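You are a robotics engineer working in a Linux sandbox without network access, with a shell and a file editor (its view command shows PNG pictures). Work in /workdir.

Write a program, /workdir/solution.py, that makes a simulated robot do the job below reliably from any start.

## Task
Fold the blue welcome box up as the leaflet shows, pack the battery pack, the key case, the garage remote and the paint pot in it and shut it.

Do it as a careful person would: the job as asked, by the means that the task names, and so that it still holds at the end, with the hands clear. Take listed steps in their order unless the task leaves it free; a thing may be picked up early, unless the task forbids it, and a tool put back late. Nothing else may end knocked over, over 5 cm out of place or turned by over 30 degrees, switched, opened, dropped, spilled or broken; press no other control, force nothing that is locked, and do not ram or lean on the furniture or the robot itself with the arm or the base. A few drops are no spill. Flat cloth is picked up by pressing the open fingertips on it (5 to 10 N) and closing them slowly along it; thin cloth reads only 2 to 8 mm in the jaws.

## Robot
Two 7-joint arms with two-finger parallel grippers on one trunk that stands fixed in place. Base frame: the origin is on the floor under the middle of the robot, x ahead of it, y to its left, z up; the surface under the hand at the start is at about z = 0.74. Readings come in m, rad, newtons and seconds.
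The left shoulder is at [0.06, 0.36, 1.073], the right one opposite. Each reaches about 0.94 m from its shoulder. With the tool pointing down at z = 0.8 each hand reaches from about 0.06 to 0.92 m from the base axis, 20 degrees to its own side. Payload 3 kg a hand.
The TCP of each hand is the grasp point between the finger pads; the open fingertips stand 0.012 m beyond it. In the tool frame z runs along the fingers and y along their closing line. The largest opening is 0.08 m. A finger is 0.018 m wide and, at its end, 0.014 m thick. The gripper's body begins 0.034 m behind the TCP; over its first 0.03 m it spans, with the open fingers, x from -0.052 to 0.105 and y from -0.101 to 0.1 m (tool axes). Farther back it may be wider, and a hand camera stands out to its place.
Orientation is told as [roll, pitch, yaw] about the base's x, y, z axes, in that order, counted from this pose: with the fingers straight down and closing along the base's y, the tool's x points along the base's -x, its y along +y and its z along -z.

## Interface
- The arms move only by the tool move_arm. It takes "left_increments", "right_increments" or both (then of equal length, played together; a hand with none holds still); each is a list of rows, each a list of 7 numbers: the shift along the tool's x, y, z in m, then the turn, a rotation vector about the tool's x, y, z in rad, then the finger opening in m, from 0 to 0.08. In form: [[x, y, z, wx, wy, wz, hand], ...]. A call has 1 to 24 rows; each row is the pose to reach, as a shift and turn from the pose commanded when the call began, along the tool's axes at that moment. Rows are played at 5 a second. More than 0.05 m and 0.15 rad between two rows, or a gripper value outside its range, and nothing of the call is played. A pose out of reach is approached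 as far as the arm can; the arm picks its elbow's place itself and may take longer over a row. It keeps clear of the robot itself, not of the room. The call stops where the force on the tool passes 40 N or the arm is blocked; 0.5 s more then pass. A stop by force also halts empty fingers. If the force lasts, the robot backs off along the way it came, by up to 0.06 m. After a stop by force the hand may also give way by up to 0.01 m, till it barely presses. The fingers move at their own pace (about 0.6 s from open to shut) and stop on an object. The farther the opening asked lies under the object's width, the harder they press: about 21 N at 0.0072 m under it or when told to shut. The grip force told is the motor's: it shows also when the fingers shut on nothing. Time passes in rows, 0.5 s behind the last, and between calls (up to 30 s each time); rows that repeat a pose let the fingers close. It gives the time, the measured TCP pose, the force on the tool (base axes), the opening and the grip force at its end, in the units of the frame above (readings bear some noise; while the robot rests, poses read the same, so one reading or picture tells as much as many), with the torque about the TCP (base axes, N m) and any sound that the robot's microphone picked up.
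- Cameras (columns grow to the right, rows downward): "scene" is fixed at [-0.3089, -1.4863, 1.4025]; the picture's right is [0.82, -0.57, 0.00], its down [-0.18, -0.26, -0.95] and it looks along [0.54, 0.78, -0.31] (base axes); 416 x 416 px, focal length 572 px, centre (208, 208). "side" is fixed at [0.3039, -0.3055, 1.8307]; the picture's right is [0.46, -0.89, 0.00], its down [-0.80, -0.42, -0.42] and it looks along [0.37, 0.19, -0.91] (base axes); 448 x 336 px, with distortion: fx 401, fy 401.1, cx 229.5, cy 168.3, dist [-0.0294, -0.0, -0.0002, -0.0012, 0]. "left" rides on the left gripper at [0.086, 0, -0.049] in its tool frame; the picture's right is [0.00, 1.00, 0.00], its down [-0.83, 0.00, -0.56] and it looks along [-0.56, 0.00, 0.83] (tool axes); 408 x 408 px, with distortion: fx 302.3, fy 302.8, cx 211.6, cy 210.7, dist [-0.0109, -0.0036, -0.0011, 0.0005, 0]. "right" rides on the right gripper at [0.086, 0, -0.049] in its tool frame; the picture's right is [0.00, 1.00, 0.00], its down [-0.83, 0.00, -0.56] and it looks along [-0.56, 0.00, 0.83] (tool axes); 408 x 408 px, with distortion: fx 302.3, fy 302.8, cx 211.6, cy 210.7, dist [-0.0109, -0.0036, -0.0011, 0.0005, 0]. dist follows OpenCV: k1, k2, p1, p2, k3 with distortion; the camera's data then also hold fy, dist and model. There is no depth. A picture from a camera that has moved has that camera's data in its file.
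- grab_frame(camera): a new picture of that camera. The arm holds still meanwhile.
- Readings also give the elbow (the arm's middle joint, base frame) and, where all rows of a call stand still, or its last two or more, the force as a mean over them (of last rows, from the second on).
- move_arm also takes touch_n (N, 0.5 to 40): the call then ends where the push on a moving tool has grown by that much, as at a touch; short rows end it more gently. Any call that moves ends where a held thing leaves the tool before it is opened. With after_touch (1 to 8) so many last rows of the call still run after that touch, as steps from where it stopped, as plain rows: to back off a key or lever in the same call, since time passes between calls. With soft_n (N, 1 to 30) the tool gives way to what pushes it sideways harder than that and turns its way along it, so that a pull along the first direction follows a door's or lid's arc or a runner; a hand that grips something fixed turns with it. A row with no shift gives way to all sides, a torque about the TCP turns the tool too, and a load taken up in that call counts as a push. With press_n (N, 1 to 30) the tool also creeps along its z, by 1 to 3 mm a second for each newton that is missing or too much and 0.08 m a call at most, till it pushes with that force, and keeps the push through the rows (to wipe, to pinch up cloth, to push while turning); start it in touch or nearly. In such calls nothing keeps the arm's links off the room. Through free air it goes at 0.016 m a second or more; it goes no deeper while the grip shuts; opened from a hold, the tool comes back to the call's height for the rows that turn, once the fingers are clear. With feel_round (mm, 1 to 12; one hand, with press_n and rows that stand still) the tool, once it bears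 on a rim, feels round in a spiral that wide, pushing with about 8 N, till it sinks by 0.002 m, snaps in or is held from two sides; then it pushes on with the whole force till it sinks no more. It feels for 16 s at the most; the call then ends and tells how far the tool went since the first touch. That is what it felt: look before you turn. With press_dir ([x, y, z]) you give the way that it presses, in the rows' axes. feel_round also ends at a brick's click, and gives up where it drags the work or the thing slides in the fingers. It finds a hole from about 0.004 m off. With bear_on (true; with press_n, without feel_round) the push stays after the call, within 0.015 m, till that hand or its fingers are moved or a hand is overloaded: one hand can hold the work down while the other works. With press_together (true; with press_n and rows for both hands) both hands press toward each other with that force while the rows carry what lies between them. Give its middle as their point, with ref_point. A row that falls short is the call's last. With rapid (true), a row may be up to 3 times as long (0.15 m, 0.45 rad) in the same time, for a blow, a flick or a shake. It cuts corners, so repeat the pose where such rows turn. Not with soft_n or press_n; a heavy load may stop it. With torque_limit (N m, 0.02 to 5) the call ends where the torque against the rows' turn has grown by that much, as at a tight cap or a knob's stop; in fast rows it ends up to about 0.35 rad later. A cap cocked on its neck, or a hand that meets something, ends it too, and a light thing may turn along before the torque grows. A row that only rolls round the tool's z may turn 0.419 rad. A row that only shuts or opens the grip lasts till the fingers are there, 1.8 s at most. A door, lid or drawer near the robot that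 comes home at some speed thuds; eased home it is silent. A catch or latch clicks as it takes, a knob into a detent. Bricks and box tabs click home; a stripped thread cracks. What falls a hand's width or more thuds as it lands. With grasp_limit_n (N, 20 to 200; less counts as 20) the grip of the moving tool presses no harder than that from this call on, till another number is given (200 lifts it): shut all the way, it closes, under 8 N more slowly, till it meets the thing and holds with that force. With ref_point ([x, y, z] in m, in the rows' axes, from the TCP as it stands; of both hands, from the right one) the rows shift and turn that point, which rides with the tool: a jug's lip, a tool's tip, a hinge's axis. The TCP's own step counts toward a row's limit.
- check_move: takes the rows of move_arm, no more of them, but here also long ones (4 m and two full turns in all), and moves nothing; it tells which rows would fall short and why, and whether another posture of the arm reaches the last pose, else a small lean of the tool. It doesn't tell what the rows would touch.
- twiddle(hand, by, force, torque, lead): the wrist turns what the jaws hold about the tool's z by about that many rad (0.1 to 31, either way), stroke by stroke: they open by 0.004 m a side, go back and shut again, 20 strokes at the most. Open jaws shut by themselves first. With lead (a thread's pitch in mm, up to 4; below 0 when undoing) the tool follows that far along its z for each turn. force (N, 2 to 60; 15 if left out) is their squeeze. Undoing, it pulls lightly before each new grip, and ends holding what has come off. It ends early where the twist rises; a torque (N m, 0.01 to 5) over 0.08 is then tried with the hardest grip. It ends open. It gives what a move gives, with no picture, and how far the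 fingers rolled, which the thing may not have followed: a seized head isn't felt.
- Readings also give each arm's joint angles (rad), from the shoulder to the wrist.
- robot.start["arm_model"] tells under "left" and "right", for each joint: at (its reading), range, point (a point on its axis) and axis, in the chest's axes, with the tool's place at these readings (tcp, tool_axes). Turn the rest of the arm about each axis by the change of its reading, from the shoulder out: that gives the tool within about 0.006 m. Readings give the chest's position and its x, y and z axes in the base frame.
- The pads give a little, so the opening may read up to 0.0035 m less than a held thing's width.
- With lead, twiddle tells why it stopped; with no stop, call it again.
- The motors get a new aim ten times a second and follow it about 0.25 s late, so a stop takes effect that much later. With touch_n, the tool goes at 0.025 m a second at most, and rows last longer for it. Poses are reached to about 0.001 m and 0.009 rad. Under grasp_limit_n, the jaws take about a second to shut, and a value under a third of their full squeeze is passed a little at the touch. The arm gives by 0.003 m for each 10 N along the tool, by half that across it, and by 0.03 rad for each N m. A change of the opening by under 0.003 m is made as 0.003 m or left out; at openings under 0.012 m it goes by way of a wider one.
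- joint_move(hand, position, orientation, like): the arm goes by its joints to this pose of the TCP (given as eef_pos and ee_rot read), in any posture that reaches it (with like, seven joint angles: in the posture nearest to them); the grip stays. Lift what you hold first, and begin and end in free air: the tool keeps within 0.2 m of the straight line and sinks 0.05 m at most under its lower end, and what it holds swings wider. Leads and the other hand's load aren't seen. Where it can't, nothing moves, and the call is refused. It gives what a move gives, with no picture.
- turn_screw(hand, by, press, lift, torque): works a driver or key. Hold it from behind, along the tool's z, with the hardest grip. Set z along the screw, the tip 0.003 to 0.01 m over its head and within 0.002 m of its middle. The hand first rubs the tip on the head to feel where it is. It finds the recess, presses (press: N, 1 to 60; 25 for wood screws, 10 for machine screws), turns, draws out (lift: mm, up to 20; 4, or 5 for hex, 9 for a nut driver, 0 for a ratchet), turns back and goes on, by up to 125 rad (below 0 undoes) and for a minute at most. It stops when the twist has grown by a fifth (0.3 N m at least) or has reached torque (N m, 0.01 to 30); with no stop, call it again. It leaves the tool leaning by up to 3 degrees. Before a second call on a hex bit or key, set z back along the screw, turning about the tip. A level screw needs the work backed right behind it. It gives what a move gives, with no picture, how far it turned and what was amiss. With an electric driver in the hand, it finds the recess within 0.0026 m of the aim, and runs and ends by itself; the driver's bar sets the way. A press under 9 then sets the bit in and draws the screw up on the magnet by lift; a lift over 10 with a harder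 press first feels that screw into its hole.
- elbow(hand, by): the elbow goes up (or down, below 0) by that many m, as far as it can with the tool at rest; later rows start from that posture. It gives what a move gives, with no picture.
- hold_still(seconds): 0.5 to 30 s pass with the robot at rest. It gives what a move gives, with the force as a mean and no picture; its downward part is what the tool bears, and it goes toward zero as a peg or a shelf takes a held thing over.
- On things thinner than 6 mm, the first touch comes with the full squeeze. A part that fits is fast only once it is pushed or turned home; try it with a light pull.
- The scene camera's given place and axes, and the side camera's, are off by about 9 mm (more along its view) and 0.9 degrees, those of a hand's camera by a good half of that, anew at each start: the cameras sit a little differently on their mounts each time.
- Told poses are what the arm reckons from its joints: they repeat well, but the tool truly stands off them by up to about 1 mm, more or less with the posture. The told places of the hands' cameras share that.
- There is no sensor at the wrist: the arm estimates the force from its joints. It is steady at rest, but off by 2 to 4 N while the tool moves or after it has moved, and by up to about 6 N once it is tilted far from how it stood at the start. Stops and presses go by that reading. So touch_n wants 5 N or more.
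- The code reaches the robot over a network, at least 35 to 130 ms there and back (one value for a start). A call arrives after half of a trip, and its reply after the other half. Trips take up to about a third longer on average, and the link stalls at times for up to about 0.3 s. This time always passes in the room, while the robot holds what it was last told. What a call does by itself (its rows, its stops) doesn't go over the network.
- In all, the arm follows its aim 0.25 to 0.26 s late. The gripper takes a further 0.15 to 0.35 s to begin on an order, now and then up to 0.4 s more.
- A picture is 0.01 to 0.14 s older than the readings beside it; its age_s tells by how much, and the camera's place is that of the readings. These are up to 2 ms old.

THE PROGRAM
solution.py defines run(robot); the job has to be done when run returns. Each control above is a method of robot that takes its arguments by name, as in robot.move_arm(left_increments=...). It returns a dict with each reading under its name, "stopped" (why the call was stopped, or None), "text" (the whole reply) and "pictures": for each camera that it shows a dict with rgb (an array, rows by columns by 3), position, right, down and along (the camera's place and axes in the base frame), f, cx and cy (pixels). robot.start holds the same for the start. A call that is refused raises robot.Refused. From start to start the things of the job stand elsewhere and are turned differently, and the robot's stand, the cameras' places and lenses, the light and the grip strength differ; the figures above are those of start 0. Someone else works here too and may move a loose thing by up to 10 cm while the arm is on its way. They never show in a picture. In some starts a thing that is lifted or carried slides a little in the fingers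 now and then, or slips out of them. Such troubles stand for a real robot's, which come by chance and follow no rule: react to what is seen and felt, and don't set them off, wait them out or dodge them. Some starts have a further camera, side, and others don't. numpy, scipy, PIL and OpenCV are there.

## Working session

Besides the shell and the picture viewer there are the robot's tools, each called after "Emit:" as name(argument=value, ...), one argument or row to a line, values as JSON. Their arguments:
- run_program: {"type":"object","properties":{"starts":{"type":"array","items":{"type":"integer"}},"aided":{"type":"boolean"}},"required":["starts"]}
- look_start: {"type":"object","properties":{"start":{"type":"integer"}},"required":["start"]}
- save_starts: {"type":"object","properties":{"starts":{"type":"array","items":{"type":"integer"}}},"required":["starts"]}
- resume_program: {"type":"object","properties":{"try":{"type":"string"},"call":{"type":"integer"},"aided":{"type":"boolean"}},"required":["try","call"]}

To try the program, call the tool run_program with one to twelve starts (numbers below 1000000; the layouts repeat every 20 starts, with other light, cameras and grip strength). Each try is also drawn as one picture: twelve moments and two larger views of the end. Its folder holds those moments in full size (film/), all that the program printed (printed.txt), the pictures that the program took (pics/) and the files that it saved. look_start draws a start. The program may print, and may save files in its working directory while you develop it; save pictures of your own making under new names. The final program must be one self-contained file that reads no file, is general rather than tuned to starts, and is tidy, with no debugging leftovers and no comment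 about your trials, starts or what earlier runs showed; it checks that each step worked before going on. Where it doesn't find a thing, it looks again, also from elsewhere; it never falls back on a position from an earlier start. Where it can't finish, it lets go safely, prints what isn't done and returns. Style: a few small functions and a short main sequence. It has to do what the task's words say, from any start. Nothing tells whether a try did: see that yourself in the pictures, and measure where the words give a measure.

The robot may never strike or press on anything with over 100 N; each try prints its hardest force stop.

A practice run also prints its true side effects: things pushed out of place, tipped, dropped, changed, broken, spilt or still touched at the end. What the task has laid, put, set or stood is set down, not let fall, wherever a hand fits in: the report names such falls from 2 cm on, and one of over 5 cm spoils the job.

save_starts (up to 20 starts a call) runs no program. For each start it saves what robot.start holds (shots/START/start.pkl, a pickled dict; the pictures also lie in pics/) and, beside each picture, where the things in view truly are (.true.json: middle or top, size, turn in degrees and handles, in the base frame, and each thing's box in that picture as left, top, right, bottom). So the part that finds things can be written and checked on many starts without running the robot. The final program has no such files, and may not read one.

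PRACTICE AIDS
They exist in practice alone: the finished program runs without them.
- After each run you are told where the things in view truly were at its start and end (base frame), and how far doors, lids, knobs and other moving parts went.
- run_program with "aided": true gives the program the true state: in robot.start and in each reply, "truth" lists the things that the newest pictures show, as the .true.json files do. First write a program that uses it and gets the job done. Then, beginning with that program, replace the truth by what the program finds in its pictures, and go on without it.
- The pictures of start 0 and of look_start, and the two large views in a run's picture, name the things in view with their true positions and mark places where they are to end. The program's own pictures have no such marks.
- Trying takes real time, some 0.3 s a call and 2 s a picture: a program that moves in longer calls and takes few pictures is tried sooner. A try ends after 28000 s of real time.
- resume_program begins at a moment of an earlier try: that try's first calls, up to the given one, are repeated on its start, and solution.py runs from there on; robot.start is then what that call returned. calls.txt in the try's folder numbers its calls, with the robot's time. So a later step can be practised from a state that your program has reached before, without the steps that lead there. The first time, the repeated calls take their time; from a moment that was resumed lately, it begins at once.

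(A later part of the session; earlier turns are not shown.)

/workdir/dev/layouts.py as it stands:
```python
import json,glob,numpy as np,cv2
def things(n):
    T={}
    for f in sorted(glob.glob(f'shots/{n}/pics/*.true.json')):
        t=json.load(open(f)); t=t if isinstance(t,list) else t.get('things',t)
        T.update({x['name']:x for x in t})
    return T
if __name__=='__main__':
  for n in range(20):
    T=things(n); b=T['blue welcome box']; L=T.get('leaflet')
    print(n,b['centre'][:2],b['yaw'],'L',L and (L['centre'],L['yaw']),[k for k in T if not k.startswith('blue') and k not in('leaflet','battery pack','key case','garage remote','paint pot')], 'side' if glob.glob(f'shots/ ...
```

```bash
cd /workdir && cat src/f_fold.py src/g_shut.py src/h_main.py
```

```text
# ---------------------------------------------------------------- folding


def swung(way, angle):
    """The level direction way, turned upward by the angle."""
    return np.cos(np.radians(angle)) * way + np.sin(np.radians(angle)) * Z


def feel_edge(job, end, way, touch):
    """Moves the poses touch(push) against an edge that faces way, and learns where that edge really is."""
    job.move({end: [touch(-6)]}, 4)
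    job.move({end: [touch(-4)]})
    free = job.give(end) @ way
    for push in (1.5, 3, 4.5, 6, 7.5):
        job.move({end: [touch(push)]}, 2)
        felt = job.give(end) @ way - free
        if felt > 1.5:
            job.offsets[job.hand(end)] += (felt - push) * job.box.axes() @ way
            return
    raise Failure("the card's edge is not to be felt")


def fold_over(job, end, name, length, push, top, gap=0, lean=0):
    """The side of the fingers takes a panel's edge along upward, then pushes the panel over to the angle top."""
    (_, crease, way, _), start = PANELS[name], max(job.box.angles[name] - 1, 0)
    low = min(6, length * swung(way, start)[2] - 0.8 + lean / 6)

    def touch(angle, push, above=0):
        edge = vec(*crease, CARD / 2) + length * swung(way, angle) + CARD / 2 * swung(way, angle - 90)
        overlap = ramp(angle, (start, low), (start + 70, max(low + 1.5, 4.5))) * swung(way, max(angle, 90))
        return pose(edge - overlap + ((HALF_WIDTH if way[1] else THICKNESS) - push) * way + above * Z, end, gap, lean)

    job.reach({end: touch(start, -6, 8)})
    if start < 4:
        feel_edge(job, end, way, partial(touch, start))
    else:
        job.move({end: [touch(start, -6), touch(start, push)]}, 4)
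    angles = np.r_[start + vec(0, 1.5, 4, 7, 11, 15), np.arange(start + 20, top - 10, 6), top - vec(9, 6, 4, 2, 1, 0, 0, 0)]
    job.move({end: [touch(a, ramp(a, (10, push), (50, 1.3 * push), (90, 3), (150, 0))) for a in angles]})
    job.move({end: [touch(a, -3, 6) for a in np.arange(top - 10, 90, -12)]})


def check_angle(job, name, low, high):
    job.inspect({name: (low + high) / 2})
    if not low <= job.box.angles[name] <= high:
        raise Failure(f"the {name} stands at {job.box.angles[name]:.0f} degrees")


def fold_ear(job, name):
    """Card springs back by half, so an ear that is to stand is folded right over."""
    sign = SIGN[name.split()[0]]
    end, hold, length = (FRONT, (68 * sign, 70), 60) if "front" in name else (BACK, (33 * sign, -137), 55)
    job.press(-end, hold, 20, lean=-8 * np.sign(end))
    if job.box.angles[name] < 3:
        job.press(end, (116 * sign, 130 * PANELS[name][2][1]), 10, gap=0)
    fold_over(job, end, name, length, 2.8, 169)
    check_angle(job, name, 78, 104)


def on_ear(end, sign, out, up, angle):
    """The outer finger touches an ear, out from the side's crease and up from its own; the side is at the angle."""
    point = vec(91.5 * sign, -93.2 * np.sign(end), CARD / 2) + out * swung(sign * X, angle) + up * swung(sign * X, angle + 90)
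    return pose(point - 40 * sign * X, end, 80)


def push_side(job, where):
    """Pushes a side upright by its front ear. The finger slides up the ear's edge, so that friction helps."""
    sign, start = SIGN[where], job.box.angles[where + " side"]
    job.press(BACK, (-22 * sign, 25), 24, lean=-8)
    job.reach({FRONT: on_ear(FRONT, sign, 54, 27, start)})
    angles = np.r_[start, start + 3, np.arange(start + 7, 90, 6), 90]
    job.move({FRONT: [on_ear(FRONT, sign, 44.5, ramp(a, (start, 27), (90, 35)), a) for a in angles]}, 8)
    job.move({FRONT: [on_ear(FRONT, sign, 40, 35, 90)] * 2})


def join_sides(job):
    """The back hand tips the half-raised near side upright from above, and ends on both back ears."""
    start = job.box.angles["near side"]
    job.reach({BACK: on_ear(BACK, -1, 44.5, 50.5, start + 4)})
    first = [on_ear(BACK, -1, 38.5, 46, angle) for angle in np.linspace(start + 2, 62, 4)]
    then = [pose(on_ear(BACK, -1, 44, up, angle)[0] + THICKNESS * X, BACK, 80) for up, angle in np.linspace((34, 67), (37.5, 90), 6)]
    job.move({BACK: first + then + [pose((0, 93, 38), BACK, 80)]}, 8)


def raise_sides(job):
    """Ends with the back hand on the box's bottom, where its palm keeps the back ears and so the sides in."""
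    if job.box.angles["near side"] < 35:
        push_side(job, "near")
        job.move({FRONT: [on_ear(FRONT, -1, 47, 32, angle) for angle in range(90, 39, -10)]})
        check_angle(job, "near side", 30, 60)
    push_side(job, "far")
    job.inspect({"far side": 90}, [BACK])
    join_sides(job)
    job.reach({FRONT: pose((0, -93, 55), FRONT, 80)}, 70)
    job.move({FRONT: [pose((0, -93, 41), FRONT, 80)]}, 5)
    job.move({FRONT: [pose((0, -93, 41), FRONT, 72)] * 2})
    if not 44 < job.height(FRONT) < 51:
        raise Failure("the sides are not upright")
    job.press(BACK, (0, 86), 24, gap=14)
    job.inspect({"near side": 87, "far side": 87}, [FRONT])


def front_edge(wall, top, inner, length=47.9, under=0.0):
    """A point of the inner wall when the three creases of the front are at these angles."""
    return (vec(0, -96.5, CARD / 2) + 48 * swung(-Y, wall) + 6.9 * swung(-Y, wall + top)
            + length * swung(-Y, wall + top + inner) + under * swung(-Y, wall + top + inner - 90))


def curl_front(job):
    """Takes the front up by its edge once, so that a finger will fit under it."""
    def curl(angle, push):
        return pose(front_edge(angle, 0.7 * angle, 0.6 * angle) + (0, push - 10.1, -0.7), 0, 0)

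    job.reach({FRONT: pose(curl(0, -6)[0] + 8 * Z, 0, 0)})
    feel_edge(job, FRONT, -Y, partial(curl, 0))
    job.move({FRONT: [curl(a, ramp(a, (10, 4.3), (27, 7), (36, 5))) for a in (0, 0.5, 1.2, 2.5, 4, 6, 8, 10, *range(12, 37, 3))]})
    job.move({FRONT: [curl(angle, (angle - 36) / 3) for angle in range(32, 11, -4)] + [curl(12, -15)]})
    job.box.angles["wall top"] = 8
    job.inspect({"front wall": 10}, [FRONT])


def roll_front(job):
    """Rolls the front up and over the ears, and ends astride it."""
    def roll(wall, back):
        top, inner = ramp(wall, (0, 0), (36, 25), (90, 48)), ramp(wall, (0, 0), (36, 22), (90, 42))
        point = front_edge(wall, top, inner, under=1.5) - 15 * swung(-Y, max(90, wall + top + inner))
        return pose(point - (29 + back) * Y, 0, 32)

    job.reach({FRONT: roll(10, 12)})
    job.move({FRONT: [roll(angle, 0) for angle in np.linspace(10, 66, 17)]})
    for back in (2, 4, 0):
        job.move({FRONT: [roll(angle, back) for angle in np.linspace(70, 90, 7)]})
        with suppress(Failure):
            return job.move({FRONT: [pose((0, y, z), 0, 32) for y, z in ((-89 - back, 40), (-93, 24))]}, 3, touch_n=20)
    raise Failure("the inner wall does not go down")


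def latch_front(job):
    """Pinches the inner wall upright, eases the grip so that it can slide, and pushes its tabs in with the palm."""
    for gap in (7, 7, 6, 6, 5, 5):
        job.move({FRONT: [pose((0, -93, 24), 0, 14)] * 2 + [pose((0, -93, 28), 0, 0)] * 8})
        y = job.give(FRONT)[1] - 93.5
        if 7.5 < job.arms.gap(job.hand(FRONT)) < 10.5:
            job.move({FRONT: [pose((0, y, 28), 0, gap)] * 2})
            job.bear(FRONT, pose((0, y, 6), 0, gap), 28)
        job.move({FRONT: [pose((0, -93, job.height(FRONT) - 1), 0, 30)] * 3 + [pose((0, -93, 24), 0, 30)]}, 5)
        if job.arms.clicks >= 2:
            return


def seat_front(job):
    """Presses on the front wall's top, which drives its tabs fully into their slots."""
    job.reach({FRONT: pose((0, -91, 56), FRONT, 80)})
    job.bear(FRONT, pose((0, -91, 50), FRONT, 80), 27)
    if not 48 < job.height(FRONT) < 52.5:
        raise Failure("the front wall has not gone home")
    job.move({FRONT: [pose((0, -91, 56), FRONT, 80)]}, 6)


def fold_walls(job):
    if job.arms.clicks < 2:
        raise_sides(job)
        for _ in range(3):
            if job.box.angles["front wall"] < 6:
                curl_front(job)
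        roll_front(job)
        latch_front(job)
    seat_front(job)
    job.box.angles.update({"wall top": 86, "inner wall": 94})
    job.inspect({"front wall": 90, "near side": 88, "far side": 88})
    if min(job.box.angles[name] for name in ("front wall", "near side", "far side")) < 78:
        raise Failure("the walls do not stay up")


def fold_flap(job):
    """The flap is left short of square: its spring against the front wall is what keeps the lid shut."""
    job.press(FRONT, (0, 185), 23, gap=60)
    if job.box.angles["flap"] < 3:
        job.press(BACK, (0, 350), 10)
    fold_over(job, BACK, "flap", 39.5, 4.8, 113, gap=80)
    check_angle(job, "flap", 45, 72)


def crack_wings(job):
    """A wing is too stiff to be lifted flat. One hand pins it down while the other tips the box toward it."""
    def tipped(angle, gap=0):
        turn, pivot = rot(Y, sign * angle), vec(90 * sign, 0, CARD / 2)
        place = pivot + turn @ (vec(0, -93, height) - pivot) + ramp(angle, (0, 0), (20, 3)) * Z
        return place, turn @ rot(Y, tilt) @ DOWN, gap

    for sign, height, tilt in ((1, 6, 0), (-1, 18, 18)):
        job.reach({FRONT: tipped(0, 40)})
        job.move({FRONT: [tipped(0)]})
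        job.press(BACK, (101 * sign, 245), 23, yaw=-90 - 90 * sign)
        job.move({FRONT: [tipped(angle) for angle in np.linspace(3, 39, 12)]})
        job.move({FRONT: [tipped(angle) for angle in np.linspace(35, 0, 8)]})
        job.move({FRONT: [tipped(0, 40)]})
    job.box.angles.update(dict.fromkeys(WINGS, 8))
    job.inspect()


def shift_box(job, away):
    there = job.box.moved(job.workplace)
    slide(job, FRONT, (0, -93, 25), (aside(there) if away else there).place)
    seat_front(job)


def fold_wing(job, name):
    sign = SIGN[name.split()[0]]
    job.press(FRONT, (-12 * sign, 188), 26)
    fold_over(job, BACK, name, 38.5, 7, 176, lean=-11 - 2 * sign)
    check_angle(job, name, 81, 97)


# ---------------------------------------------------------------- shutting


def lid_corner(angle):
    """The crease between lid and flap, with the lid swung up from the table by the angle; 180 is shut."""
    return vec(0, 96.5, CARD / 2) + 48.1 * swung(Y, np.clip(angle - 10, angle / 2, 90)) + 182.9 * swung(Y, angle)


def against(point, lean):
    """The front hand with the side of its fingertips on a point."""
    return pose(point - HALF_WIDTH * swung(Y, lean), FRONT, 80, lean)


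def crease_back(job):
    """Lifts the lid by its flap once, so that the back wall will rise ahead of the lid."""
    def by_flap(angle, gap=0):
        lean = ramp(angle, (10, 0), (50, 35))
        return pose(lid_corner(angle) + 16.5 * swung(Y, 90 + lean), 0, gap, lean)

    job.reach({BACK: pose((0, 329, 18), 0, 50), FRONT: pose((0, -93, 25), 0, 30)})
    job.move({BACK: [by_flap(0)], FRONT: [pose((0, -93, 25), 0, 0)]})
    job.move({BACK: [by_flap(angle) for angle in np.linspace(0, 75, 11)]})
    job.move({BACK: [by_flap(angle) for angle in np.linspace(68, 17, 8)] + [by_flap(17, 40)]})
    job.move({FRONT: [pose((0, -93, 25), 0, 30)]})
    job.box.angles["lid"] = 1
    check_angle(job, "back wall", 2, 20)
    seat_front(job)


def swing_lid(job):
    """The back hand pushes the lid up and over, while the front hand keeps the box from sliding."""
    def behind(angle, inward=None, off=0):
        lean, gap = ramp(angle, (50, -33), (90, -25)), ramp(angle, (60, 14), (120, 70))
        if inward is None:
            inward = ramp(angle, (30, 4.5), (50, 9), (85, 20), (105, 33), (132, 35), (156, 100))
        point = lid_corner(angle) + CARD / 2 * swung(Y, max(angle - 90, lean)) - inward * swung(Y, max(angle, 90 + lean))
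        return pose(point + (gap / 2 + THICKNESS + off) * swung(Y, lean), 0, gap, lean)

    stop, angles = vec(0, -98.5, 42), range(10, 131, 5)
    job.reach({FRONT: pose((0, -113, 42), FRONT, 80), BACK: pose((0, 400, 110), 0, 14)})
    job.hover({FRONT: against(stop, 15), BACK: behind(9, -75, 12)})
    job.move({BACK: [behind(9, 0, 8)]}, 15)
    job.move({BACK: [behind(a) for a in angles], FRONT: [against(stop, ramp(a, (40, 15), (90, 40))) for a in angles]})
    job.move({FRONT: [pose((0, -200, 100), FRONT, 80, 30)]})
    job.move({BACK: [behind(angle) for angle in range(132, 157, 3)]})


def clamp(angle, y=98.5, gap=70):
    """The back hand with one fingertip behind the back wall and the other on the lid."""
    along, behind = swung(Y, angle), vec(0, y, 41)
    way = behind - lid_corner(angle)
    across = (way @ along + np.sqrt(gap ** 2 - way @ way + (way @ along) ** 2)) * along - way
    return pose(behind + across / 2, 0, gap, np.degrees(np.arctan2(-across[2], -across[1])))


def tuck_flap(job):
    """The front hand bends the flap in behind the front wall while the lid comes down, then presses the lid home."""
    def on_flap(lid, flap, out):
        return against(lid_corner(lid) + out * swung(Y, lid + flap) + CARD / 2 * swung(Y, lid + flap - 90), 20)

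    angles = np.linspace(163.5, 171, 6)
    job.move({BACK: [clamp(162, 106), clamp(162)]}, 5)
    job.move({FRONT: [on_flap(162, 0, 40), on_flap(162, 45, 33)]})
    job.move({FRONT: [on_flap(162, flap, 33) for flap in range(50, 111, 5)]})
    job.move({BACK: [clamp(a) for a in angles], FRONT: [on_flap(a, 272 - a, ramp(a, (164, 32), (171, 19))) for a in angles]})
    job.move({BACK: [clamp(174)]})
    job.move({FRONT: [pose((0, y, z), FRONT, 80, 20) for y, z in ((-113, 62), (-110, 100), (-76, 100))]}, 20)
    job.move({FRONT: [pose((0, -76, 59), FRONT, 80, 20)]}, 6)
    if job.give(FRONT)[2] > 3:
        raise Failure("the lid does not go in")
    job.move({FRONT: [pose((0, -76, 52), FRONT, 80, 20)] * 3}, 3)
    job.move({BACK: [clamp(165, 96), clamp(165, 96), clamp(160, 110)]}, 6)


def shut_lid(job):
    swing_lid(job)
    tuck_flap(job)
    job.arms.lift(130)
    job.box.angles.update({"back wall": 88, "flap": 88, "near wing": 90, "far wing": 90})
    job.inspect({"lid": 92})
    if job.box.angles["back wall"] + job.box.angles["lid"] < 176:
        raise Failure("the lid has come up again")


# ---------------------------------------------------------------- the job


def let_go(job):
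    """Sets down what is carried, opens what is pinched and lifts the hands clear."""
    arms = job.arms
    for hand in SIDE:
        (place, axes, gap), width = arms.aim[hand], arms.gap(hand)
        if gap == 0 and width > 25:
            with suppress(Failure):
                arms.move({hand: [(vec(*place[:2], GRIP_HEIGHT), axes, 0)]}, 5, touch_n=10)
        if width > 1.5:
            with suppress(Failure):
                arms.move({hand: [(*arms.measured(hand), np.clip(width + 12, 46, 80))] * 3})
    for hands in (SIDE, ["left"], ["right"], ["left"]):
        with suppress(Failure):
            arms.lift(130, hands)


def take_stock(job):
    """Finds the box, the angles of its creases and the things anew."""
    box, views, place = job.box, job.overview(), job.box.place
    job.things = find_things(views)
    if not job.fit(views):
        box.place = place
        search_box(box, views)
        job.fit(views)
    job.inspect({name: box.angles[name] for name in ("near side", "far side", "front wall", "lid", "flap", *EARS, *WINGS)})


def attempt(job, title, step):
    """Tries a step up to four times and tells whether it worked."""
    for earlier in range(4):
        try:
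            if earlier:
                take_stock(job)
            step(job)
            return True
        except (Failure, job.robot.Refused) as failure:
            print(f"Could not {title}: {failure}.")
            let_go(job)
    return False


def steps(job):
    yield "find the blank", survey
    yield "make room", make_room
    first = handle(job)
    yield f"fold the {first}", partial(fold_ear, name=first)
    yield "slide the blank", partial(slide_blank, ear=first)
    for name in EARS:
        if name != first:
            yield f"fold the {name}", partial(fold_ear, name=name)
    yield "fold the walls", fold_walls
    yield "fold the flap", fold_flap
    yield "crease the wings", crack_wings
    yield "slide the box aside", partial(shift_box, away=True)
    for name in WINGS:
        yield f"fold the {name}", partial(fold_wing, name=name)
    yield "slide the box back", partial(shift_box, away=False)
    for name in THINGS:
        yield f"pack the {name}", partial(pack, name=name)
    yield "crease the back wall", crease_back
    yield "shut the lid", shut_lid


def run(robot):
    job = Job(robot)
    ahead = steps(job)
    for title, step in ahead:
        if not attempt(job, title, step):
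            print("Not done:", ", ".join([title, *dict(ahead)]))
            return
    print("The box is folded, packed and shut.")
```

```bash
cd /workdir && cat dev/l.sh dev/s.sh; dev/s.sh 052; ls runs | tail -12; cat dev/wrap.py; cat build.sh
```

```text
#!/bin/bash
# l.sh RUN START FROM TO
grep -v "^!!" /workdir/runs/$1_start$2/log.txt | awk -v a=$3 -v b=$4 '{n=$1; if(n=="FIT"||n=="=="||n=="SEE")n=$2; sub(/#/,"",n); if(n+0>=a&&n+0<=b)print}' | sed 's/ hand out of reach, approached as far as the arm can://g; s/(the readings.*//' | cut -c1-190
#!/bin/bash
# s.sh RUN : failures + compact step list
for d in /workdir/runs/$1_start*; do echo "--- $(basename $d) $(grep FIT $d/log.txt | sed -n '1p;$p' | awk '{printf "%s ", $4}')"
grep "^==\|^!!" $d/log.txt | awk '/^!!/&&++n<=6{print "  [" t "]", substr($0,4,110)} /^==/{t=$0; sub(/ off .*/,"",t); sub(/^== /,"",t); sub(/ t[0-9]+/,"",t); sub(/ \|.*/,"",t); split($0,a,"before: "); split(a[2],b," "); split(b[2],g,"#"); split(b[4],w,"#"); split(b[6],j,","); if(g[2]>0){ if(mg==""||g[1]+0<mg){mg=g[1]+0;mgi=g[2]}; if(w[1]+0>mw){mw=w[1]+0;mwi=w[2]}; if(jl==""||j[1]+0<jl)jl=j[1]+0; if(jr==""||j[2]+0<jr)jr=j[2]+0}} END{print "  " t, "gap",mg "#" mgi,"wall",mw "#" mwi,"j6",jl,jr}'
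grep -c leant $d/log.txt | grep -v "^0" | sed 's/^/  LEANT x/'; tail -1 $d/printed.txt | cut -c1-50 | sed 's/^/  /'; done
--- 052_start22 535.3,-155.2,19.2 535.0,-155.0,19.3 
  [#17 make room] #52 the battery pack is no longer where it was 0.29,0.21,-0.02,2.83,-0.00,0.10,-2.19 -0.43,-0.40,0.63,2.75,0.3
  [#17 make room] #101 the battery pack is no longer where it was 0.29,0.21,-0.01,2.83,0.05,0.10,-2.23 -0.49,-0.41,0.70,2.75,0.3
  [#17 make room] #149 the battery pack is no longer where it was 0.29,0.21,-0.02,2.83,0.02,0.10,-2.19 -0.56,-0.44,0.77,2.75,0.4
  [#17 make room] #198 the battery pack is no longer where it was 0.28,0.21,-0.01,2.83,0.01,0.10,-2.19 -0.30,-0.36,0.50,2.76,0.2
  END #201 gap 241#7 wall 487#1 j6 0.1 0.66
  Not done: make room, fold the near front ear, slid
--- 052_start23 436.7,20.0,-0.0 434.5,78.1,-5.3 
  [#237 fold the flap] #238 a pose is out of the right hand's reach -0.86,-0.20,0.74,2.68,0.23,0.62,-1.96 0.64,0.84,0.45,1.49,-0.42,0
  [#237 fold the flap] #241 a pose is out of the right hand's reach -0.85,-0.20,0.74,2.68,0.23,0.62,-1.96 0.63,0.83,0.46,1.49,-0.42,0
  [#237 fold the flap] #242 a pose is out of the right hand's reach -0.85,-0.20,0.74,2.68,0.23,0.62,-1.96 0.63,0.83,0.46,1.49,-0.42,0
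  [#237 fold the flap] #243 a pose is out of the right hand's reach -0.85,-0.20,0.74,2.68,0.22,0.62,-1.96 0.63,0.83,0.46,1.49,-0.42,0
  [#237 fold the flap] #246 a pose is out of the right hand's reach -0.85,-0.20,0.74,2.68,0.23,0.62,-1.96 0.63,0.81,0.46,1.50,-0.41,0
  [#237 fold the flap] #247 a pose is out of the right hand's reach -0.85,-0.20,0.74,2.68,0.23,0.62,-1.96 0.63,0.81,0.46,1.50,-0.41,0
  END #257 gap 33#228 wall 486#135 j6 -0.02 -0.07
  Not done: fold the flap, crease the wings, slide t
--- 052_start27 458.9,-9.4,19.5 458.4,-10.0,19.4 
  [#17 make room] #52 the battery pack is no longer where it was -0.08,0.27,-0.02,2.69,0.02,0.17,-0.45 -0.23,-0.36,0.41,2.77,0.2
  [#17 make room] #100 the battery pack is no longer where it was -0.08,0.28,-0.02,2.69,0.05,0.18,-0.48 -0.27,-0.36,0.47,2.77,0.
  [#17 make room] #148 the battery pack is no longer where it was -0.10,0.28,-0.01,2.69,0.02,0.18,-0.45 -0.30,-0.37,0.50,2.76,0.
  [#17 make room] #196 the battery pack is no longer where it was -0.08,0.28,-0.02,2.69,0.05,0.17,-0.47 -0.34,-0.38,0.54,2.76,0.
  END #199 gap 241#7 wall 547#14 j6 0.17 0.64
  Not done: make room, fold the near front ear, slid
--- 052_start30 448.6,131.5,-3.8 441.8,0.1,9.4 
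  [#85 fold the near front ear] #87 stopped in row 4 (right hand): the force on the tool passed its limit at 40 N (the readings are from after
  [#85 fold the near front ear] #103 the card does not lie flat under the fingers -0.26,-0.23,0.79,2.70,0.30,0.62,-1.13 0.29,0.42,0.33,2.61,-0
  [#85 fold the near front ear] #120 stopped in row 4 (right hand): the force on the tool passed its limit at 40 N (the readings are from afte
  [#85 fold the near front ear] #136 the card does not lie flat under the fingers -0.00,-0.19,0.52,2.70,0.16,0.62,-1.02 0.25,0.43,0.35,2.60,-0
  END #139 gap 83#68 wall 475#80 j6 0.04 -0.03
  Not done: fold the near front ear, fold the far fr
047_start30
048_start8
049_start8
050_start20
050_start23
050_start26
050_start30
051_start16
052_start22
052_start23
052_start27
052_start30


# ======== dev wrapper
import pickle, base64, zlib, sys, traceback
np.set_printoptions(suppress=True, precision=1, linewidth=200)
ONCE = False
LOG = open('log.txt', 'w'); SEEN = {}; CALLS = [0]; JOB = []; TRUTH = {}
def log(*a): print(*a, file=LOG, flush=True)
def fm(v, k=1): return ','.join('%.*f' % (k, x) for x in v)
FLAT = {'back wall': [(0, 120.8), (0, 96.5)], 'front wall': [(0, -120.9), (0, -96.5)], 'inner wall': [(0, -175), (0, -151.4)], 'lid': [(0, 236.3), (0, 144.6)], 'lid flap': [(0, 347.2), (0, 327.5)], 'wall top': [(0, -148.3), (0, -144.5)]}
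for n_, sg_ in (('left', -1), ('right', 1)):
    FLAT.update({n_ + ' back ear': [(sg_ * 115.5, 120.1), (sg_ * 116.3, 93.1)], n_ + ' front ear': [(sg_ * 115.6, -122.4), (sg_ * 116.3, -93.2)], n_ + ' lid wing': [(sg_ * 106, 239.4), (sg_ * 87, 236.4)], n_ + ' side': [(sg_ * 115.6, 0), (sg_ * 91.5, 0)]})
PARENT = {'inner wall': 'wall top', 'wall top': 'front wall', 'lid': 'back wall', 'lid flap': 'lid', 'left lid wing': 'lid', 'right lid wing': 'lid', 'left back ear': 'left side', 'left front ear': 'left side', 'right back ear': 'right side', 'right front ear': 'right side'}
def true_pose(P):
    A, Bq = [], []
    def flat(n): return n is None or (n in P and abs(P[n]['now']) < 2 and flat(PARENT.get(n)))
    for n, t in P.items():
        if n in FLAT and flat(PARENT.get(n)):
            A.append(FLAT[n][1]); Bq.append(t['pivot'][:2])
            if flat(n): A.append(FLAT[n][0]); Bq.append(t['centre'][:2])
    if len(A) < 3: return None
    A = np.array(A) @ [1, 1j]; Bq = np.array(Bq) @ [1000, 1000j]
    w = np.sum((Bq - Bq.mean()) * np.conj(A - A.mean())); w /= abs(w); o = Bq.mean() - w * A.mean()
    return np.array([o.real, o.imag, (np.degrees(np.angle(w)) + 90) % 180 - 90])
def short(n): return ''.join(w[0] for w in n.split())
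def changes(rep):
    P = {t['name'].replace('blue welcome box ', ''): t for t in rep.get('truth', [])}; TRUTH.update(P); out = []
    for n, t in sorted(P.items()):
        if 'now' in t and abs(t['now'] - SEEN.get(n, 0)) > 0.9:
            SEEN[n] = t['now']; out.append('%s=%.0f' % (short(n), t['now']))
    p = true_pose(P)
    if p is not None and (np.abs(p - SEEN.get('p', 0)) > (.8, .8, .25)).any(): SEEN['p'] = p; out.append('@' + fm(p))
    return out
class Spy:
    def __init__(s, robot): s.r = robot; s.start = robot.start; s.Refused = robot.Refused
    def __getattr__(s, name):
        def call(**kw):
            CALLS[0] += 1; rep = getattr(s.r, name)(**kw)
            if name != 'grab_frame': TRUTH.clear()
            s.notes = getattr(s, '__dict__').get('notes', []) + changes(rep)
            if name != 'grab_frame': s.notes += [l[:150] for l in rep['text'].split('\n') if l and not l.startswith(('clock', 'left_', 'right_', 'chest', 'right joints', 'left joints', 'stops so'))]
            return rep
        return call
def stats(): return '| before: gap %d#%d wall %d#%d j6 ' % (*SEEN.pop('gap', (0, 0)), *SEEN.pop('wall', (0, 0))) + fm([SEEN.pop('j6' + h, 0) for h in SIDE], 2)
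def balls(m, q):
    R, o, P, A = np.eye(3), np.zeros(3), [], []
    for at, p, a, v in zip(m['at'], m['point'], m['axis'], q):
        P.append(R @ (1000 * np.array(p)) + o); A.append(R @ a); T = rot(A[-1], np.degrees(v - at)); R = T @ R; o = P[-1] + T @ (o - P[-1])
    W, s, f = P[5], -A[5], A[4]
    L = [(W - 12 * s, W + 88 * s, 44), (W + 90 * s, W + 200 * f + 50 * s, 32), (W + 230 * f, W + 340 * f, 57), (P[3] - 50 * A[3], P[3] + 50 * A[3], 60), (P[6] + 10 * A[6], P[6] + 145 * A[6], 45)]
    return np.vstack([np.c_[np.linspace(a, b, 8), [r] * 8] for a, b, r in L])
_move = Arms.move
def move_(self, paths, step=40, **kw):
    try: _move(self, paths, step, **kw)
    finally:
        if paths and JOB:
            j = JOB[0]; b = j.box; names = [f.name for f in traceback.extract_stack()[:-1] if f.name not in ('move', 'inspect_', 'close_view')]
            notes = self.robot.__dict__.pop('notes', [])
            if notes or names[-1] not in ('lift', 'hover', 'reach'):
                log('  #%d' % CALLS[0], names[-1], *['%s[%s d%s F%s g%.0f]' % (h[0].upper(), fm(b.from_base(self.aim[h][0]), 0), fm(self.give(h) @ b.axes()), fm(self.reply[h + '_force'] @ b.axes(), 0), self.gap(h)) for h in paths], *notes)
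            A, B = (balls(self.robot.start['arm_model'][h], self.reply[h + '_joint angles']) for h in SIDE)
            SEEN['gap'] = min(SEEN.get('gap', (999, 0)), (int((np.linalg.norm(A[:, None, :3] - B[:, :3], axis=2) - A[:, 3:] - B[:, 3]).min()), CALLS[0]))
            SEEN['wall'] = max(SEEN.get('wall', (0, 0)), (int((A[:, 1] + A[:, 3]).max()), CALLS[0]))
            for h in SIDE:
                SEEN['j6' + h] = min(SEEN.get('j6' + h, 9), self.reply[h + '_joint angles'][5])
Arms.move = move_
_fit = Job.fit
def fit_(self, views):
    before = dict(self.box.angles); ok = _fit(self, views); p = true_pose(TRUTH); hits = [v.outline(self.box)[1] < 1.5 for v in views]
    def tn(n):
        m = {'near': 'left', 'far': 'right'} if self.box.lid_side > 0 else {'near': 'right', 'far': 'left'}
        return ' '.join({**m, 'wing': 'lid wing', 'flap': 'lid flap'}.get(w, w) for w in n.split())
    log(' FIT #%d' % CALLS[0], ok, fm(self.box.place), '' if p is None else 'err ' + fm(self.box.place - p), *['%d/%d' % (h.sum(), len(h)) for h in hits],
        *['%s=%.0f%s' % (short(tn(n)), a, '(%.0f)' % TRUTH[tn(n)]['now'] if tn(n) in TRUTH else '') for n, a in self.box.angles.items() if a != 0])
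    ims = []
    for v in views:
        im = v.picture['rgb'][..., ::-1].copy(); some, miss = v.outline(self.box)
        for q, e in zip(v.edges(self.box)[some], miss): im[int(round(q[1])), int(round(q[0]))] = (0, 255, 0) if e < 1.5 else (0, 0, 255)
        ims.append(im)
    cv2.imwrite('fit%03d.jpg' % CALLS[0], np.hstack(ims), [cv2.IMWRITE_JPEG_QUALITY, 93])
    return ok
Job.fit = fit_
_ready = lies_ready
def lies_ready(job, name, hand):
    seen = []; look = job.look; job.look = lambda h: seen.append(look(h)) or seen[0]
    ok = _ready(job, name, hand); del job.look; v, m = seen[0], vec(*job.things[name][0], 0); t = TRUTH.get(name)
    log(' SEE #%d' % CALLS[0], name, ok, '%.2f' % lookup(np.float32(v.table | v.card), v.project(m + .85 * (footprint(job, name) - m) + 9 * Z)).mean(), t and 'err ' + fm([*(m[:2] - 1000 * np.array(t['centre'][:2])), (job.things[name][1] - t['yaw'] + 45) % 90 - 45]))
    return ok
_init = Job.__init__
def init_(self, robot):
    _init(self, robot); JOB.append(self)
    if RESUME:
        S = pickle.loads(zlib.decompress(base64.b64decode(RESUME))); CALLS[0] = S['calls']; SEEN['skip'] = S['title']
        self.box.__dict__.update(S['box']); self.arms.aim = S['aim']; self.arms.readings = S['readings']; self.__dict__.update(S['job'])
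        for h in S['job'].get('floor', ()): self.offsets[h][2] = self.floor[h]
        self.__dict__.pop('floor', 0)
        self.support, self.room = [CELL * (distance_to(~m) - distance_to(m)) for m in S['maps']]
Job.__init__ = init_
_attempt = attempt
def attempt(job, title, *a):
    if SEEN.get('skip', title) != title: return True
    SEEN.pop('skip', None)
    log('== #%d t%.0f' % (CALLS[0], job.arms.reply['clock']), title, 'off', *[fm(o) for o in job.offsets.values()], stats())
    if job.room is not None:
        S = dict(calls=CALLS[0], title=title, box=job.box.__dict__, aim=job.arms.aim, readings=job.arms.readings, maps=[job.support > 0, job.room > 0], job={k: v for k, v in job.__dict__.items() if k not in ('robot', 'arms', 'box', 'support', 'room')})
        open('state%03d.txt' % CALLS[0], 'w').write(base64.b64encode(zlib.compress(pickle.dumps(S))).decode())
    if STOP and title.startswith(STOP): return False
    if ONCE and not title.startswith(('find', 'make', 'pack')):
        try: a[0](job); return True
        except Failure: let_go(job); return False
    return _attempt(job, title, *a)
_finit = Failure.__init__
def finit_(self, *a): _finit(self, *a); log('!! #%d' % CALLS[0], *a, *[fm(JOB[0].arms.reply[h + '_joint angles'], 2) for h in SIDE])
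Failure.__init__ = finit_
_run = run
def run(robot):
    _run(Spy(robot)); log('== END #%d t%.0f' % (CALLS[0], JOB[0].arms.reply['clock']), stats())
#!/bin/bash
# build.sh final | build.sh [stop-title] [state file]
cd /workdir; cat src/*.py > solution.py
[ "$1" = final ] && exit
echo "STOP = '$1'" >> solution.py
if [ -n "$2" ]; then echo "RESUME = '$(cat $2)'" >> solution.py; else echo "RESUME = None" >> solution.py; fi
cat dev/wrap.py >> solution.py; [ -n "$3" ] && cat $3 >> solution.py; python -m py_compile solution.py
```

```bash
cd /workdir; cat dev/mock.py
```

```text
import re, glob, sys
src = ''.join(open(f).read() for f in sorted(glob.glob('/workdir/src/*.py')))
exec(re.sub(r'raise Failure\(.*', 'pass', src)); exec(open('/workdir/dev/kin.py').read())
def balls(h, q):
    p, R, P, A = fk(h, q); P = 1000 * P; p = 1000 * p; W, s, f = P[5], -A[5] * np.sign(np.cross(P[6] - P[5], -R[:, 2]) @ -A[5]), A[4] * np.sign(A[4] @ (P[3] - P[5]))
    L = [(W - 12 * s, W + 88 * s, 44), (W + 90 * s, W + 200 * f + 50 * s, 32), (W + 230 * f, W + 340 * f, 57), (P[3] - 50 * A[3], P[3] + 50 * A[3], 60),
         (p - 110 * R[:, 2], p - 245 * R[:, 2], 45), (p - 70 * R[:, 2] - 70 * R[:, 1], p - 70 * R[:, 2] + 70 * R[:, 1], 32)]
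    return np.vstack([np.c_[np.linspace(a, b, 8), [r] * 8] for a, b, r in L])
class Mock:
    Refused = KeyError
    def __init__(s):
        s.q = {h: np.array(START[h + '_joint angles']) for h in SIDE}; s.g = {h: .08 for h in SIDE}; s.start = s.reply(); s.clear()
    def clear(s): s.gap, s.wall, s.j4, s.j6, s.j5, s.n, s.j7 = (999, ''), 0, 0, 9, 0, 0, 9
    def tip(s, h):
        p, R = fk(h, s.q[h])[:2]; R = Rotation.from_matrix(R).as_matrix(); return 1000 * p + (0, 0, 333) + 12 * R[:, 2], R
    def reply(s):
        r = dict(stopped=None, text='')
        for h in SIDE:
            p, R = s.tip(h); r.update({h + '_eef_pos': (p - 12 * R[:, 2] + 740 * Z) / 1000, h + '_ee_rot': Rotation.from_matrix(R @ DOWN).as_euler('xyz'), h + '_finger_gap': max(s.g[h], .009), h + '_joint angles': s.q[h].copy(), h + '_force': (0, 0, 30)})
        return r
    def move_arm(s, **kw):
        rows = {h: kw[h + '_increments'] for h in SIDE if h + '_increments' in kw}; base = {h: s.tip(h) for h in rows}
        for i in range(len(next(iter(rows.values())))):
            for h in rows:
                r = np.array(rows[h][i]); p, R = base[h]; R2 = R @ Rotation.from_rotvec(r[3:6]).as_matrix(); s.g[h] = r[6]
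                goal = p - 12 * R[:, 2] + R @ r[:3] * 1000 + 12 * R2[:, 2], R2; now = s.tip(h)
                s.q[h] = line(h, s.q[h], now, goal, 1 + int(np.linalg.norm(goal[0] - now[0]) / 14 + 20 * np.abs(R2 - now[1]).max()))
                q = s.q[h]; s.j4 = max(s.j4, q[3]); s.j6 = min(s.j6, q[5]); s.j5 = max(s.j5, q[4], key=abs); s.j7 = min(s.j7, 2.077 - q[6], q[6] + 3.648)
            A, B = (balls(h, s.q[h]) for h in SIDE); D = np.linalg.norm(A[:, None, :3] - B[:, :3], axis=2) - A[:, 3:] - B[:, 3]; D[40:, 40:] = 999
            s.gap = min(s.gap, (D.min(), '%d%d' % (D.argmin() // 48 // 8, D.argmin() % 48 // 8))); s.wall = max(s.wall, (A[:, 1] + A[:, 3]).max())
        return s.reply()
    def joint_move(s, hand, like, **kw):
        s.q[hand] = ik(hand, like, *s.tip(hand), n=12); s.n += 1; return s.reply()
    def line(s): return '%4d/%s w%d %s%.2f %5.2f %4.1f%s' % (*s.gap, s.wall, '!' if s.j4 > 3 else ' ', s.j4, s.j6, s.j5, '7' if s.j7 < .1 else ' ')
Job.look = lambda self, hand: None
def inspect_(self, expected=(), ends=(FRONT, BACK)): self.box.angles.update(expected); self.close_view(ends)
Job.inspect = inspect_
_press = Job.press
def press_(self, *a, **k):
    _press(self, *a, **k)
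    for o in self.offsets.values(): o[:] = 0
Job.press = press_
def dry(place, side=1, only=''):
    m = Mock(); job = Job(m); job.box.place = job.workplace = vec(*place); job.box.lid_side = side; job.close_view(); out = {}
    S = [(n, partial(fold_ear, name=n)) for n in EARS] + [('walls', fold_walls), ('flap', fold_flap), ('crack', crack_wings)] + [('aside', partial(shift_box, away=True))] + [(n, partial(fold_wing, name=n)) for n in WINGS] + [('return', partial(shift_box, away=False))] + [('back', crease_back), ('shut', shut_lid)]
    job.box.angles.update(dict.fromkeys(WINGS, 8))
    for n, f in S:
        if re.search(only, n): m.clear(); f(job); out[n] = m.line()
    return out
def table(places, only=''):
    from multiprocessing import Pool
    with Pool(4) as p: R = p.starmap(dry, [(p[:3], p[3] if len(p) > 3 else 1, only) for p in places])
    print(' ' * 9, *['%-31s' % (p,) for p in places])
    for n in R[0]: print('%-9s' % ''.join(w[:3] for w in n.split()), *[r[n] + '|' for r in R])
```

```bash
cd /workdir && dev/l.sh 052 30 70 104; echo; dev/l.sh 052 23 228 240; grep SEE runs/052_start2[27]/log.txt | head -8; ls runs/052_start22/pics | head -30
```

```text
 FIT #74 True 448.6,132.2,-3.9 err -1.0,-0.2,-0.1 246/255 242/246 rbe=93
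== #74 t98 slide the blank off 0.0,0.0,-0.5 0.0,0.5,0.3 | before: gap 83#68 wall 468#55 j6 0.04,0.20
  #77 slide R[-116,93,25 d-0.3,0.6,-0.5 F1,-1,-0 g2] rbe=90
  #78 slide R[-116,93,25 d-0.6,0.2,-0.6 F2,-2,1 g3] @440.0,0.9,9.2
  #79 slide R[-116,93,25 d-0.5,0.2,-0.6 F2,-1,1 g40]
 FIT #85 True 439.7,0.6,9.3 err -0.3,-0.3,0.1 243/245 230/231 rbe=90
== #85 t116 fold the near front ear off 0.0,0.0,-0.5 0.0,0.5,0.3 | before: gap 280#75 wall 475#80 j6 0.62,0.18
  #87 reach R[-68,69,13 d0.0,0.0,0.0 F2,-1,1 g80] stopped in row 4 (right hand): the force on the tool passed its limit at 40 N 
  #88 let_go L[2,-169,169 d-0.1,-0.1,0.0 F-0,-1,1 g80]
  #89 let_go R[-68,69,13 d0.0,0.0,0.0 F2,-1,0 g80]
 FIT #96 True 439.9,0.8,9.3  116/116 331/340 248/264 205/205 rbe=90
 FIT #100 True 439.5,0.6,9.2 err -0.7,-0.2,-0.0 233/237 227/231 rbe=90
  #102 reach R[-68,70,10 d0.4,-0.5,2.8 F-1,-2,9 g80] rbe=92
  #103 bear R[-68,70,-1 d1.9,-2.8,12.4 F-1,-5,34 g80] rbe=96 @441.8,0.1,9.4
  #104 let_go L[-0,-171,170 d-0.2,-0.2,-0.1 F-0,-1,-1 g80]

  #230 bear R[-0,-90,43 d0.0,1.2,9.2 F-4,-2,26 g80] iw=95 lfe=91 ls=89 rfe=91 rs=89 wt=84
  #231 seat_front R[-0,-90,57 d0.1,0.2,-0.2 F0,2,0 g80] iw=94 lfe=90 rfe=90 wt=85
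 FIT #237 True 434.5,78.1,-5.3  182/205 217/222 fw=89(89) wt=86(85) iw=94(94) ls=88 lfe=50(90) lbe=88 rs=89(89) rfe=89(90) rbe=89
== #237 t347 fold the flap off -0.0,-0.3,-0.1 -0.1,0.6,0.7 | before: gap 33#228 wall 473#177 j6 0.07,0.18
  #238 hover R[-0,160,91 d0.0,0.0,0.0 F-3,2,0 g60] right row 10 (row 10: the arm would meet the other arm; short by 0.026 m and 0.0 rad)
  #239 let_go L[-2,342,170 d-0.0,-0.1,0.0 F0,1,1 g80]
  #240 let_go R[-0,160,91 d0.0,0.0,-0.1 F-3,2,-0 g72]
runs/052_start22/log.txt: SEE #23 battery pack False 0.50 err -1.8,2.0,0.8
runs/052_start22/log.txt: SEE #31 battery pack False 0.48 err -1.6,2.2,0.5
runs/052_start22/log.txt: SEE #38 battery pack False 0.50 err -1.7,2.1,0.5
runs/052_start22/log.txt: SEE #45 battery pack False 0.49 err -1.8,2.1,0.6
runs/052_start22/log.txt: SEE #52 battery pack False 0.47 err -1.8,2.7,0.1
runs/052_start22/log.txt: SEE #72 battery pack False 0.48 err -1.2,2.8,0.6
runs/052_start22/log.txt: SEE #80 battery pack False 0.47 err -1.8,2.0,0.5
runs/052_start22/log.txt: SEE #87 battery pack False 0.50 err -2.0,2.4,0.8
000_left.json
000_left.png
000_right.json
000_right.png
000_scene.json
000_scene.png
000_side.json
000_side.png
002_left.json
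002_left.png
003_right.json
003_right.png
006_left.json
006_left.png
007_right.json
007_right.png
013_right.json
013_right.png
014_left.json
014_left.png
019_right.json
019_right.png
020_left.json
020_left.png
024_left.json
024_left.png
027_left.json
027_left.png
033_left.json
033_left.png
```

```bash
cd /workdir && grep "FIT\|^==" runs/052_start23/log.txt | cut -c1-200 | tail -22; python - <<'E'
import cv2, numpy as np
a=[cv2.imread(f'runs/052_start{s}/pics/{n}_left.png') for s,n in ((22,'024'),(22,'027'))]
cv2.imwrite('tmp/v.png', np.hstack(a))
E
cat dev/off.py | head -40
```

```text
== #0 t0 find the blank off 0.0,0.0,0.0 0.0,0.0,0.0 | before: gap 0#0 wall 0#0 j6 0.00,0.00
== #18 t18 make room off 0.0,0.0,0.0 0.0,0.0,0.0 | before: gap 221#7 wall 479#1 j6 0.60,0.61
 FIT #50 True 436.7,20.0,-0.0 err 1.4,0.0,0.1 239/244 202/209
== #50 t56 fold the near front ear off 0.0,0.0,0.0 0.0,0.0,0.0 | before: gap 302#19 wall 436#46 j6 0.61,-0.07
 FIT #71 True 436.9,20.0,-0.1 err 1.4,0.1,0.1 246/254 202/216 lfe=90(90)
== #71 t90 slide the blank off 0.0,0.0,-0.1 0.0,1.1,0.7 | before: gap 50#65 wall 429#69 j6 -0.02,0.04
 FIT #83 True 429.8,80.4,-5.8 err 1.4,-0.0,0.1 242/260 207/217 lfe=65(90)
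== #83 t107 fold the far front ear off 0.0,0.0,-0.1 0.0,1.1,0.7 | before: gap 238#77 wall 462#79 j6 0.61,0.21
 FIT #104 True 430.2,80.3,-5.7 err 1.4,-0.2,0.1 254/272 207/216 lfe=56(90) rfe=91(90)
== #104 t138 fold the near back ear off 0.0,0.0,-0.2 -0.1,0.2,0.9 | before: gap 45#98 wall 464#102 j6 0.23,0.38
 FIT #125 True 430.0,80.6,-5.8 err 1.1,-0.3,0.3 248/265 201/226 lfe=56(89) lbe=86 rfe=91(90)
== #125 t176 fold the far back ear off 0.0,0.3,0.2 -0.1,0.2,0.7 | before: gap 102#118 wall 465#122 j6 0.05,0.03
 FIT #148 True 430.0,80.7,-5.8 err 1.2,0.1,0.1 258/275 185/220 lfe=56(89) lbe=87 rfe=91(90) rbe=88
== #148 t208 fold the walls off -0.0,-0.3,0.1 -0.1,0.2,0.7 | before: gap 137#142 wall 486#135 j6 0.39,0.14
 FIT #162 True 431.8,79.5,-5.3 err 0.7,0.3,0.3 230/250 189/217 ls=46(46) lfe=51(90) lbe=87 rfe=91(90) rbe=88
 FIT #174 True 433.9,78.1,-5.1 err 1.1,-0.7,0.1 193/210 ls=48(46) lfe=51(90) lbe=87 rs=91(92) rfe=91(90) rbe=89(89)
 FIT #190 True 434.5,79.3,-5.0 err 1.2,0.6,0.2 170/172 ls=86(87) lfe=51(89) lbe=87(89) rs=86(86) rfe=90(89) rbe=89(88)
 FIT #201 True 434.9,79.3,-5.1 err 0.8,0.4,0.0 170/173 wt=7(7) ls=86(87) lfe=51(89) lbe=87(89) rs=86(86) rfe=89(89) rbe=89(88)
 FIT #214 True 434.9,80.0,-5.0 err 0.9,1.1,0.2 166/171 fw=20(19) wt=10(10) ls=86(87) lfe=50 lbe=87(89) rs=86(86) rfe=89(89) rbe=89(88)
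 FIT #237 True 434.5,78.1,-5.3  182/205 217/222 fw=89(89) wt=86(85) iw=94(94) ls=88 lfe=50(90) lbe=88 rs=89(89) rfe=89(90) rbe=89
== #237 t347 fold the flap off -0.0,-0.3,-0.1 -0.1,0.6,0.7 | before: gap 33#228 wall 473#177 j6 0.07,0.18
== END #257 t369 | before: gap 36#246 wall 463#239 j6 0.62,0.90
import sys,glob,json,time; sys.path.insert(0,'dev')
exec(''.join(open(f).read() for f in sorted(glob.glob('src/*.py'))))
from layouts import things
np.set_printoptions(suppress=True,precision=2,linewidth=200)
TP=np.load('dev/true_poses.npy')*[1000,1000,180/np.pi]
def load(path):
    p=json.load(open(path[:-4]+'.json')); p['rgb']=cv2.imread(path)[...,::-1].copy(); return p
def handpics(d): return [f for f in sorted(glob.glob(d+'/pics/*.png')) if ('left' in f or 'right' in f) and '/000_' not in f]
def hand_of(f): return 'left' if 'left' in f else 'right'
def overlay(v,box=None):
    im=v.picture['rgb'][...,::-1].copy(); m=im.copy(); m[v.card]=(255,0,0); m[v.table]=(0,160,0); m[v.yellow]=(0,255,255); m[v.red]=(0,0,255)
    if box is not None:
        some,miss=v.outline(box)
        for p,e in zip(v.project(np.vstack(box.folded(EDGES))[some]),miss): cv2.circle(im,tuple(int(round(c)) for c in p),1,(0,255,0) if e<1.5 else (0,0,255),-1)
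    return im,m
```

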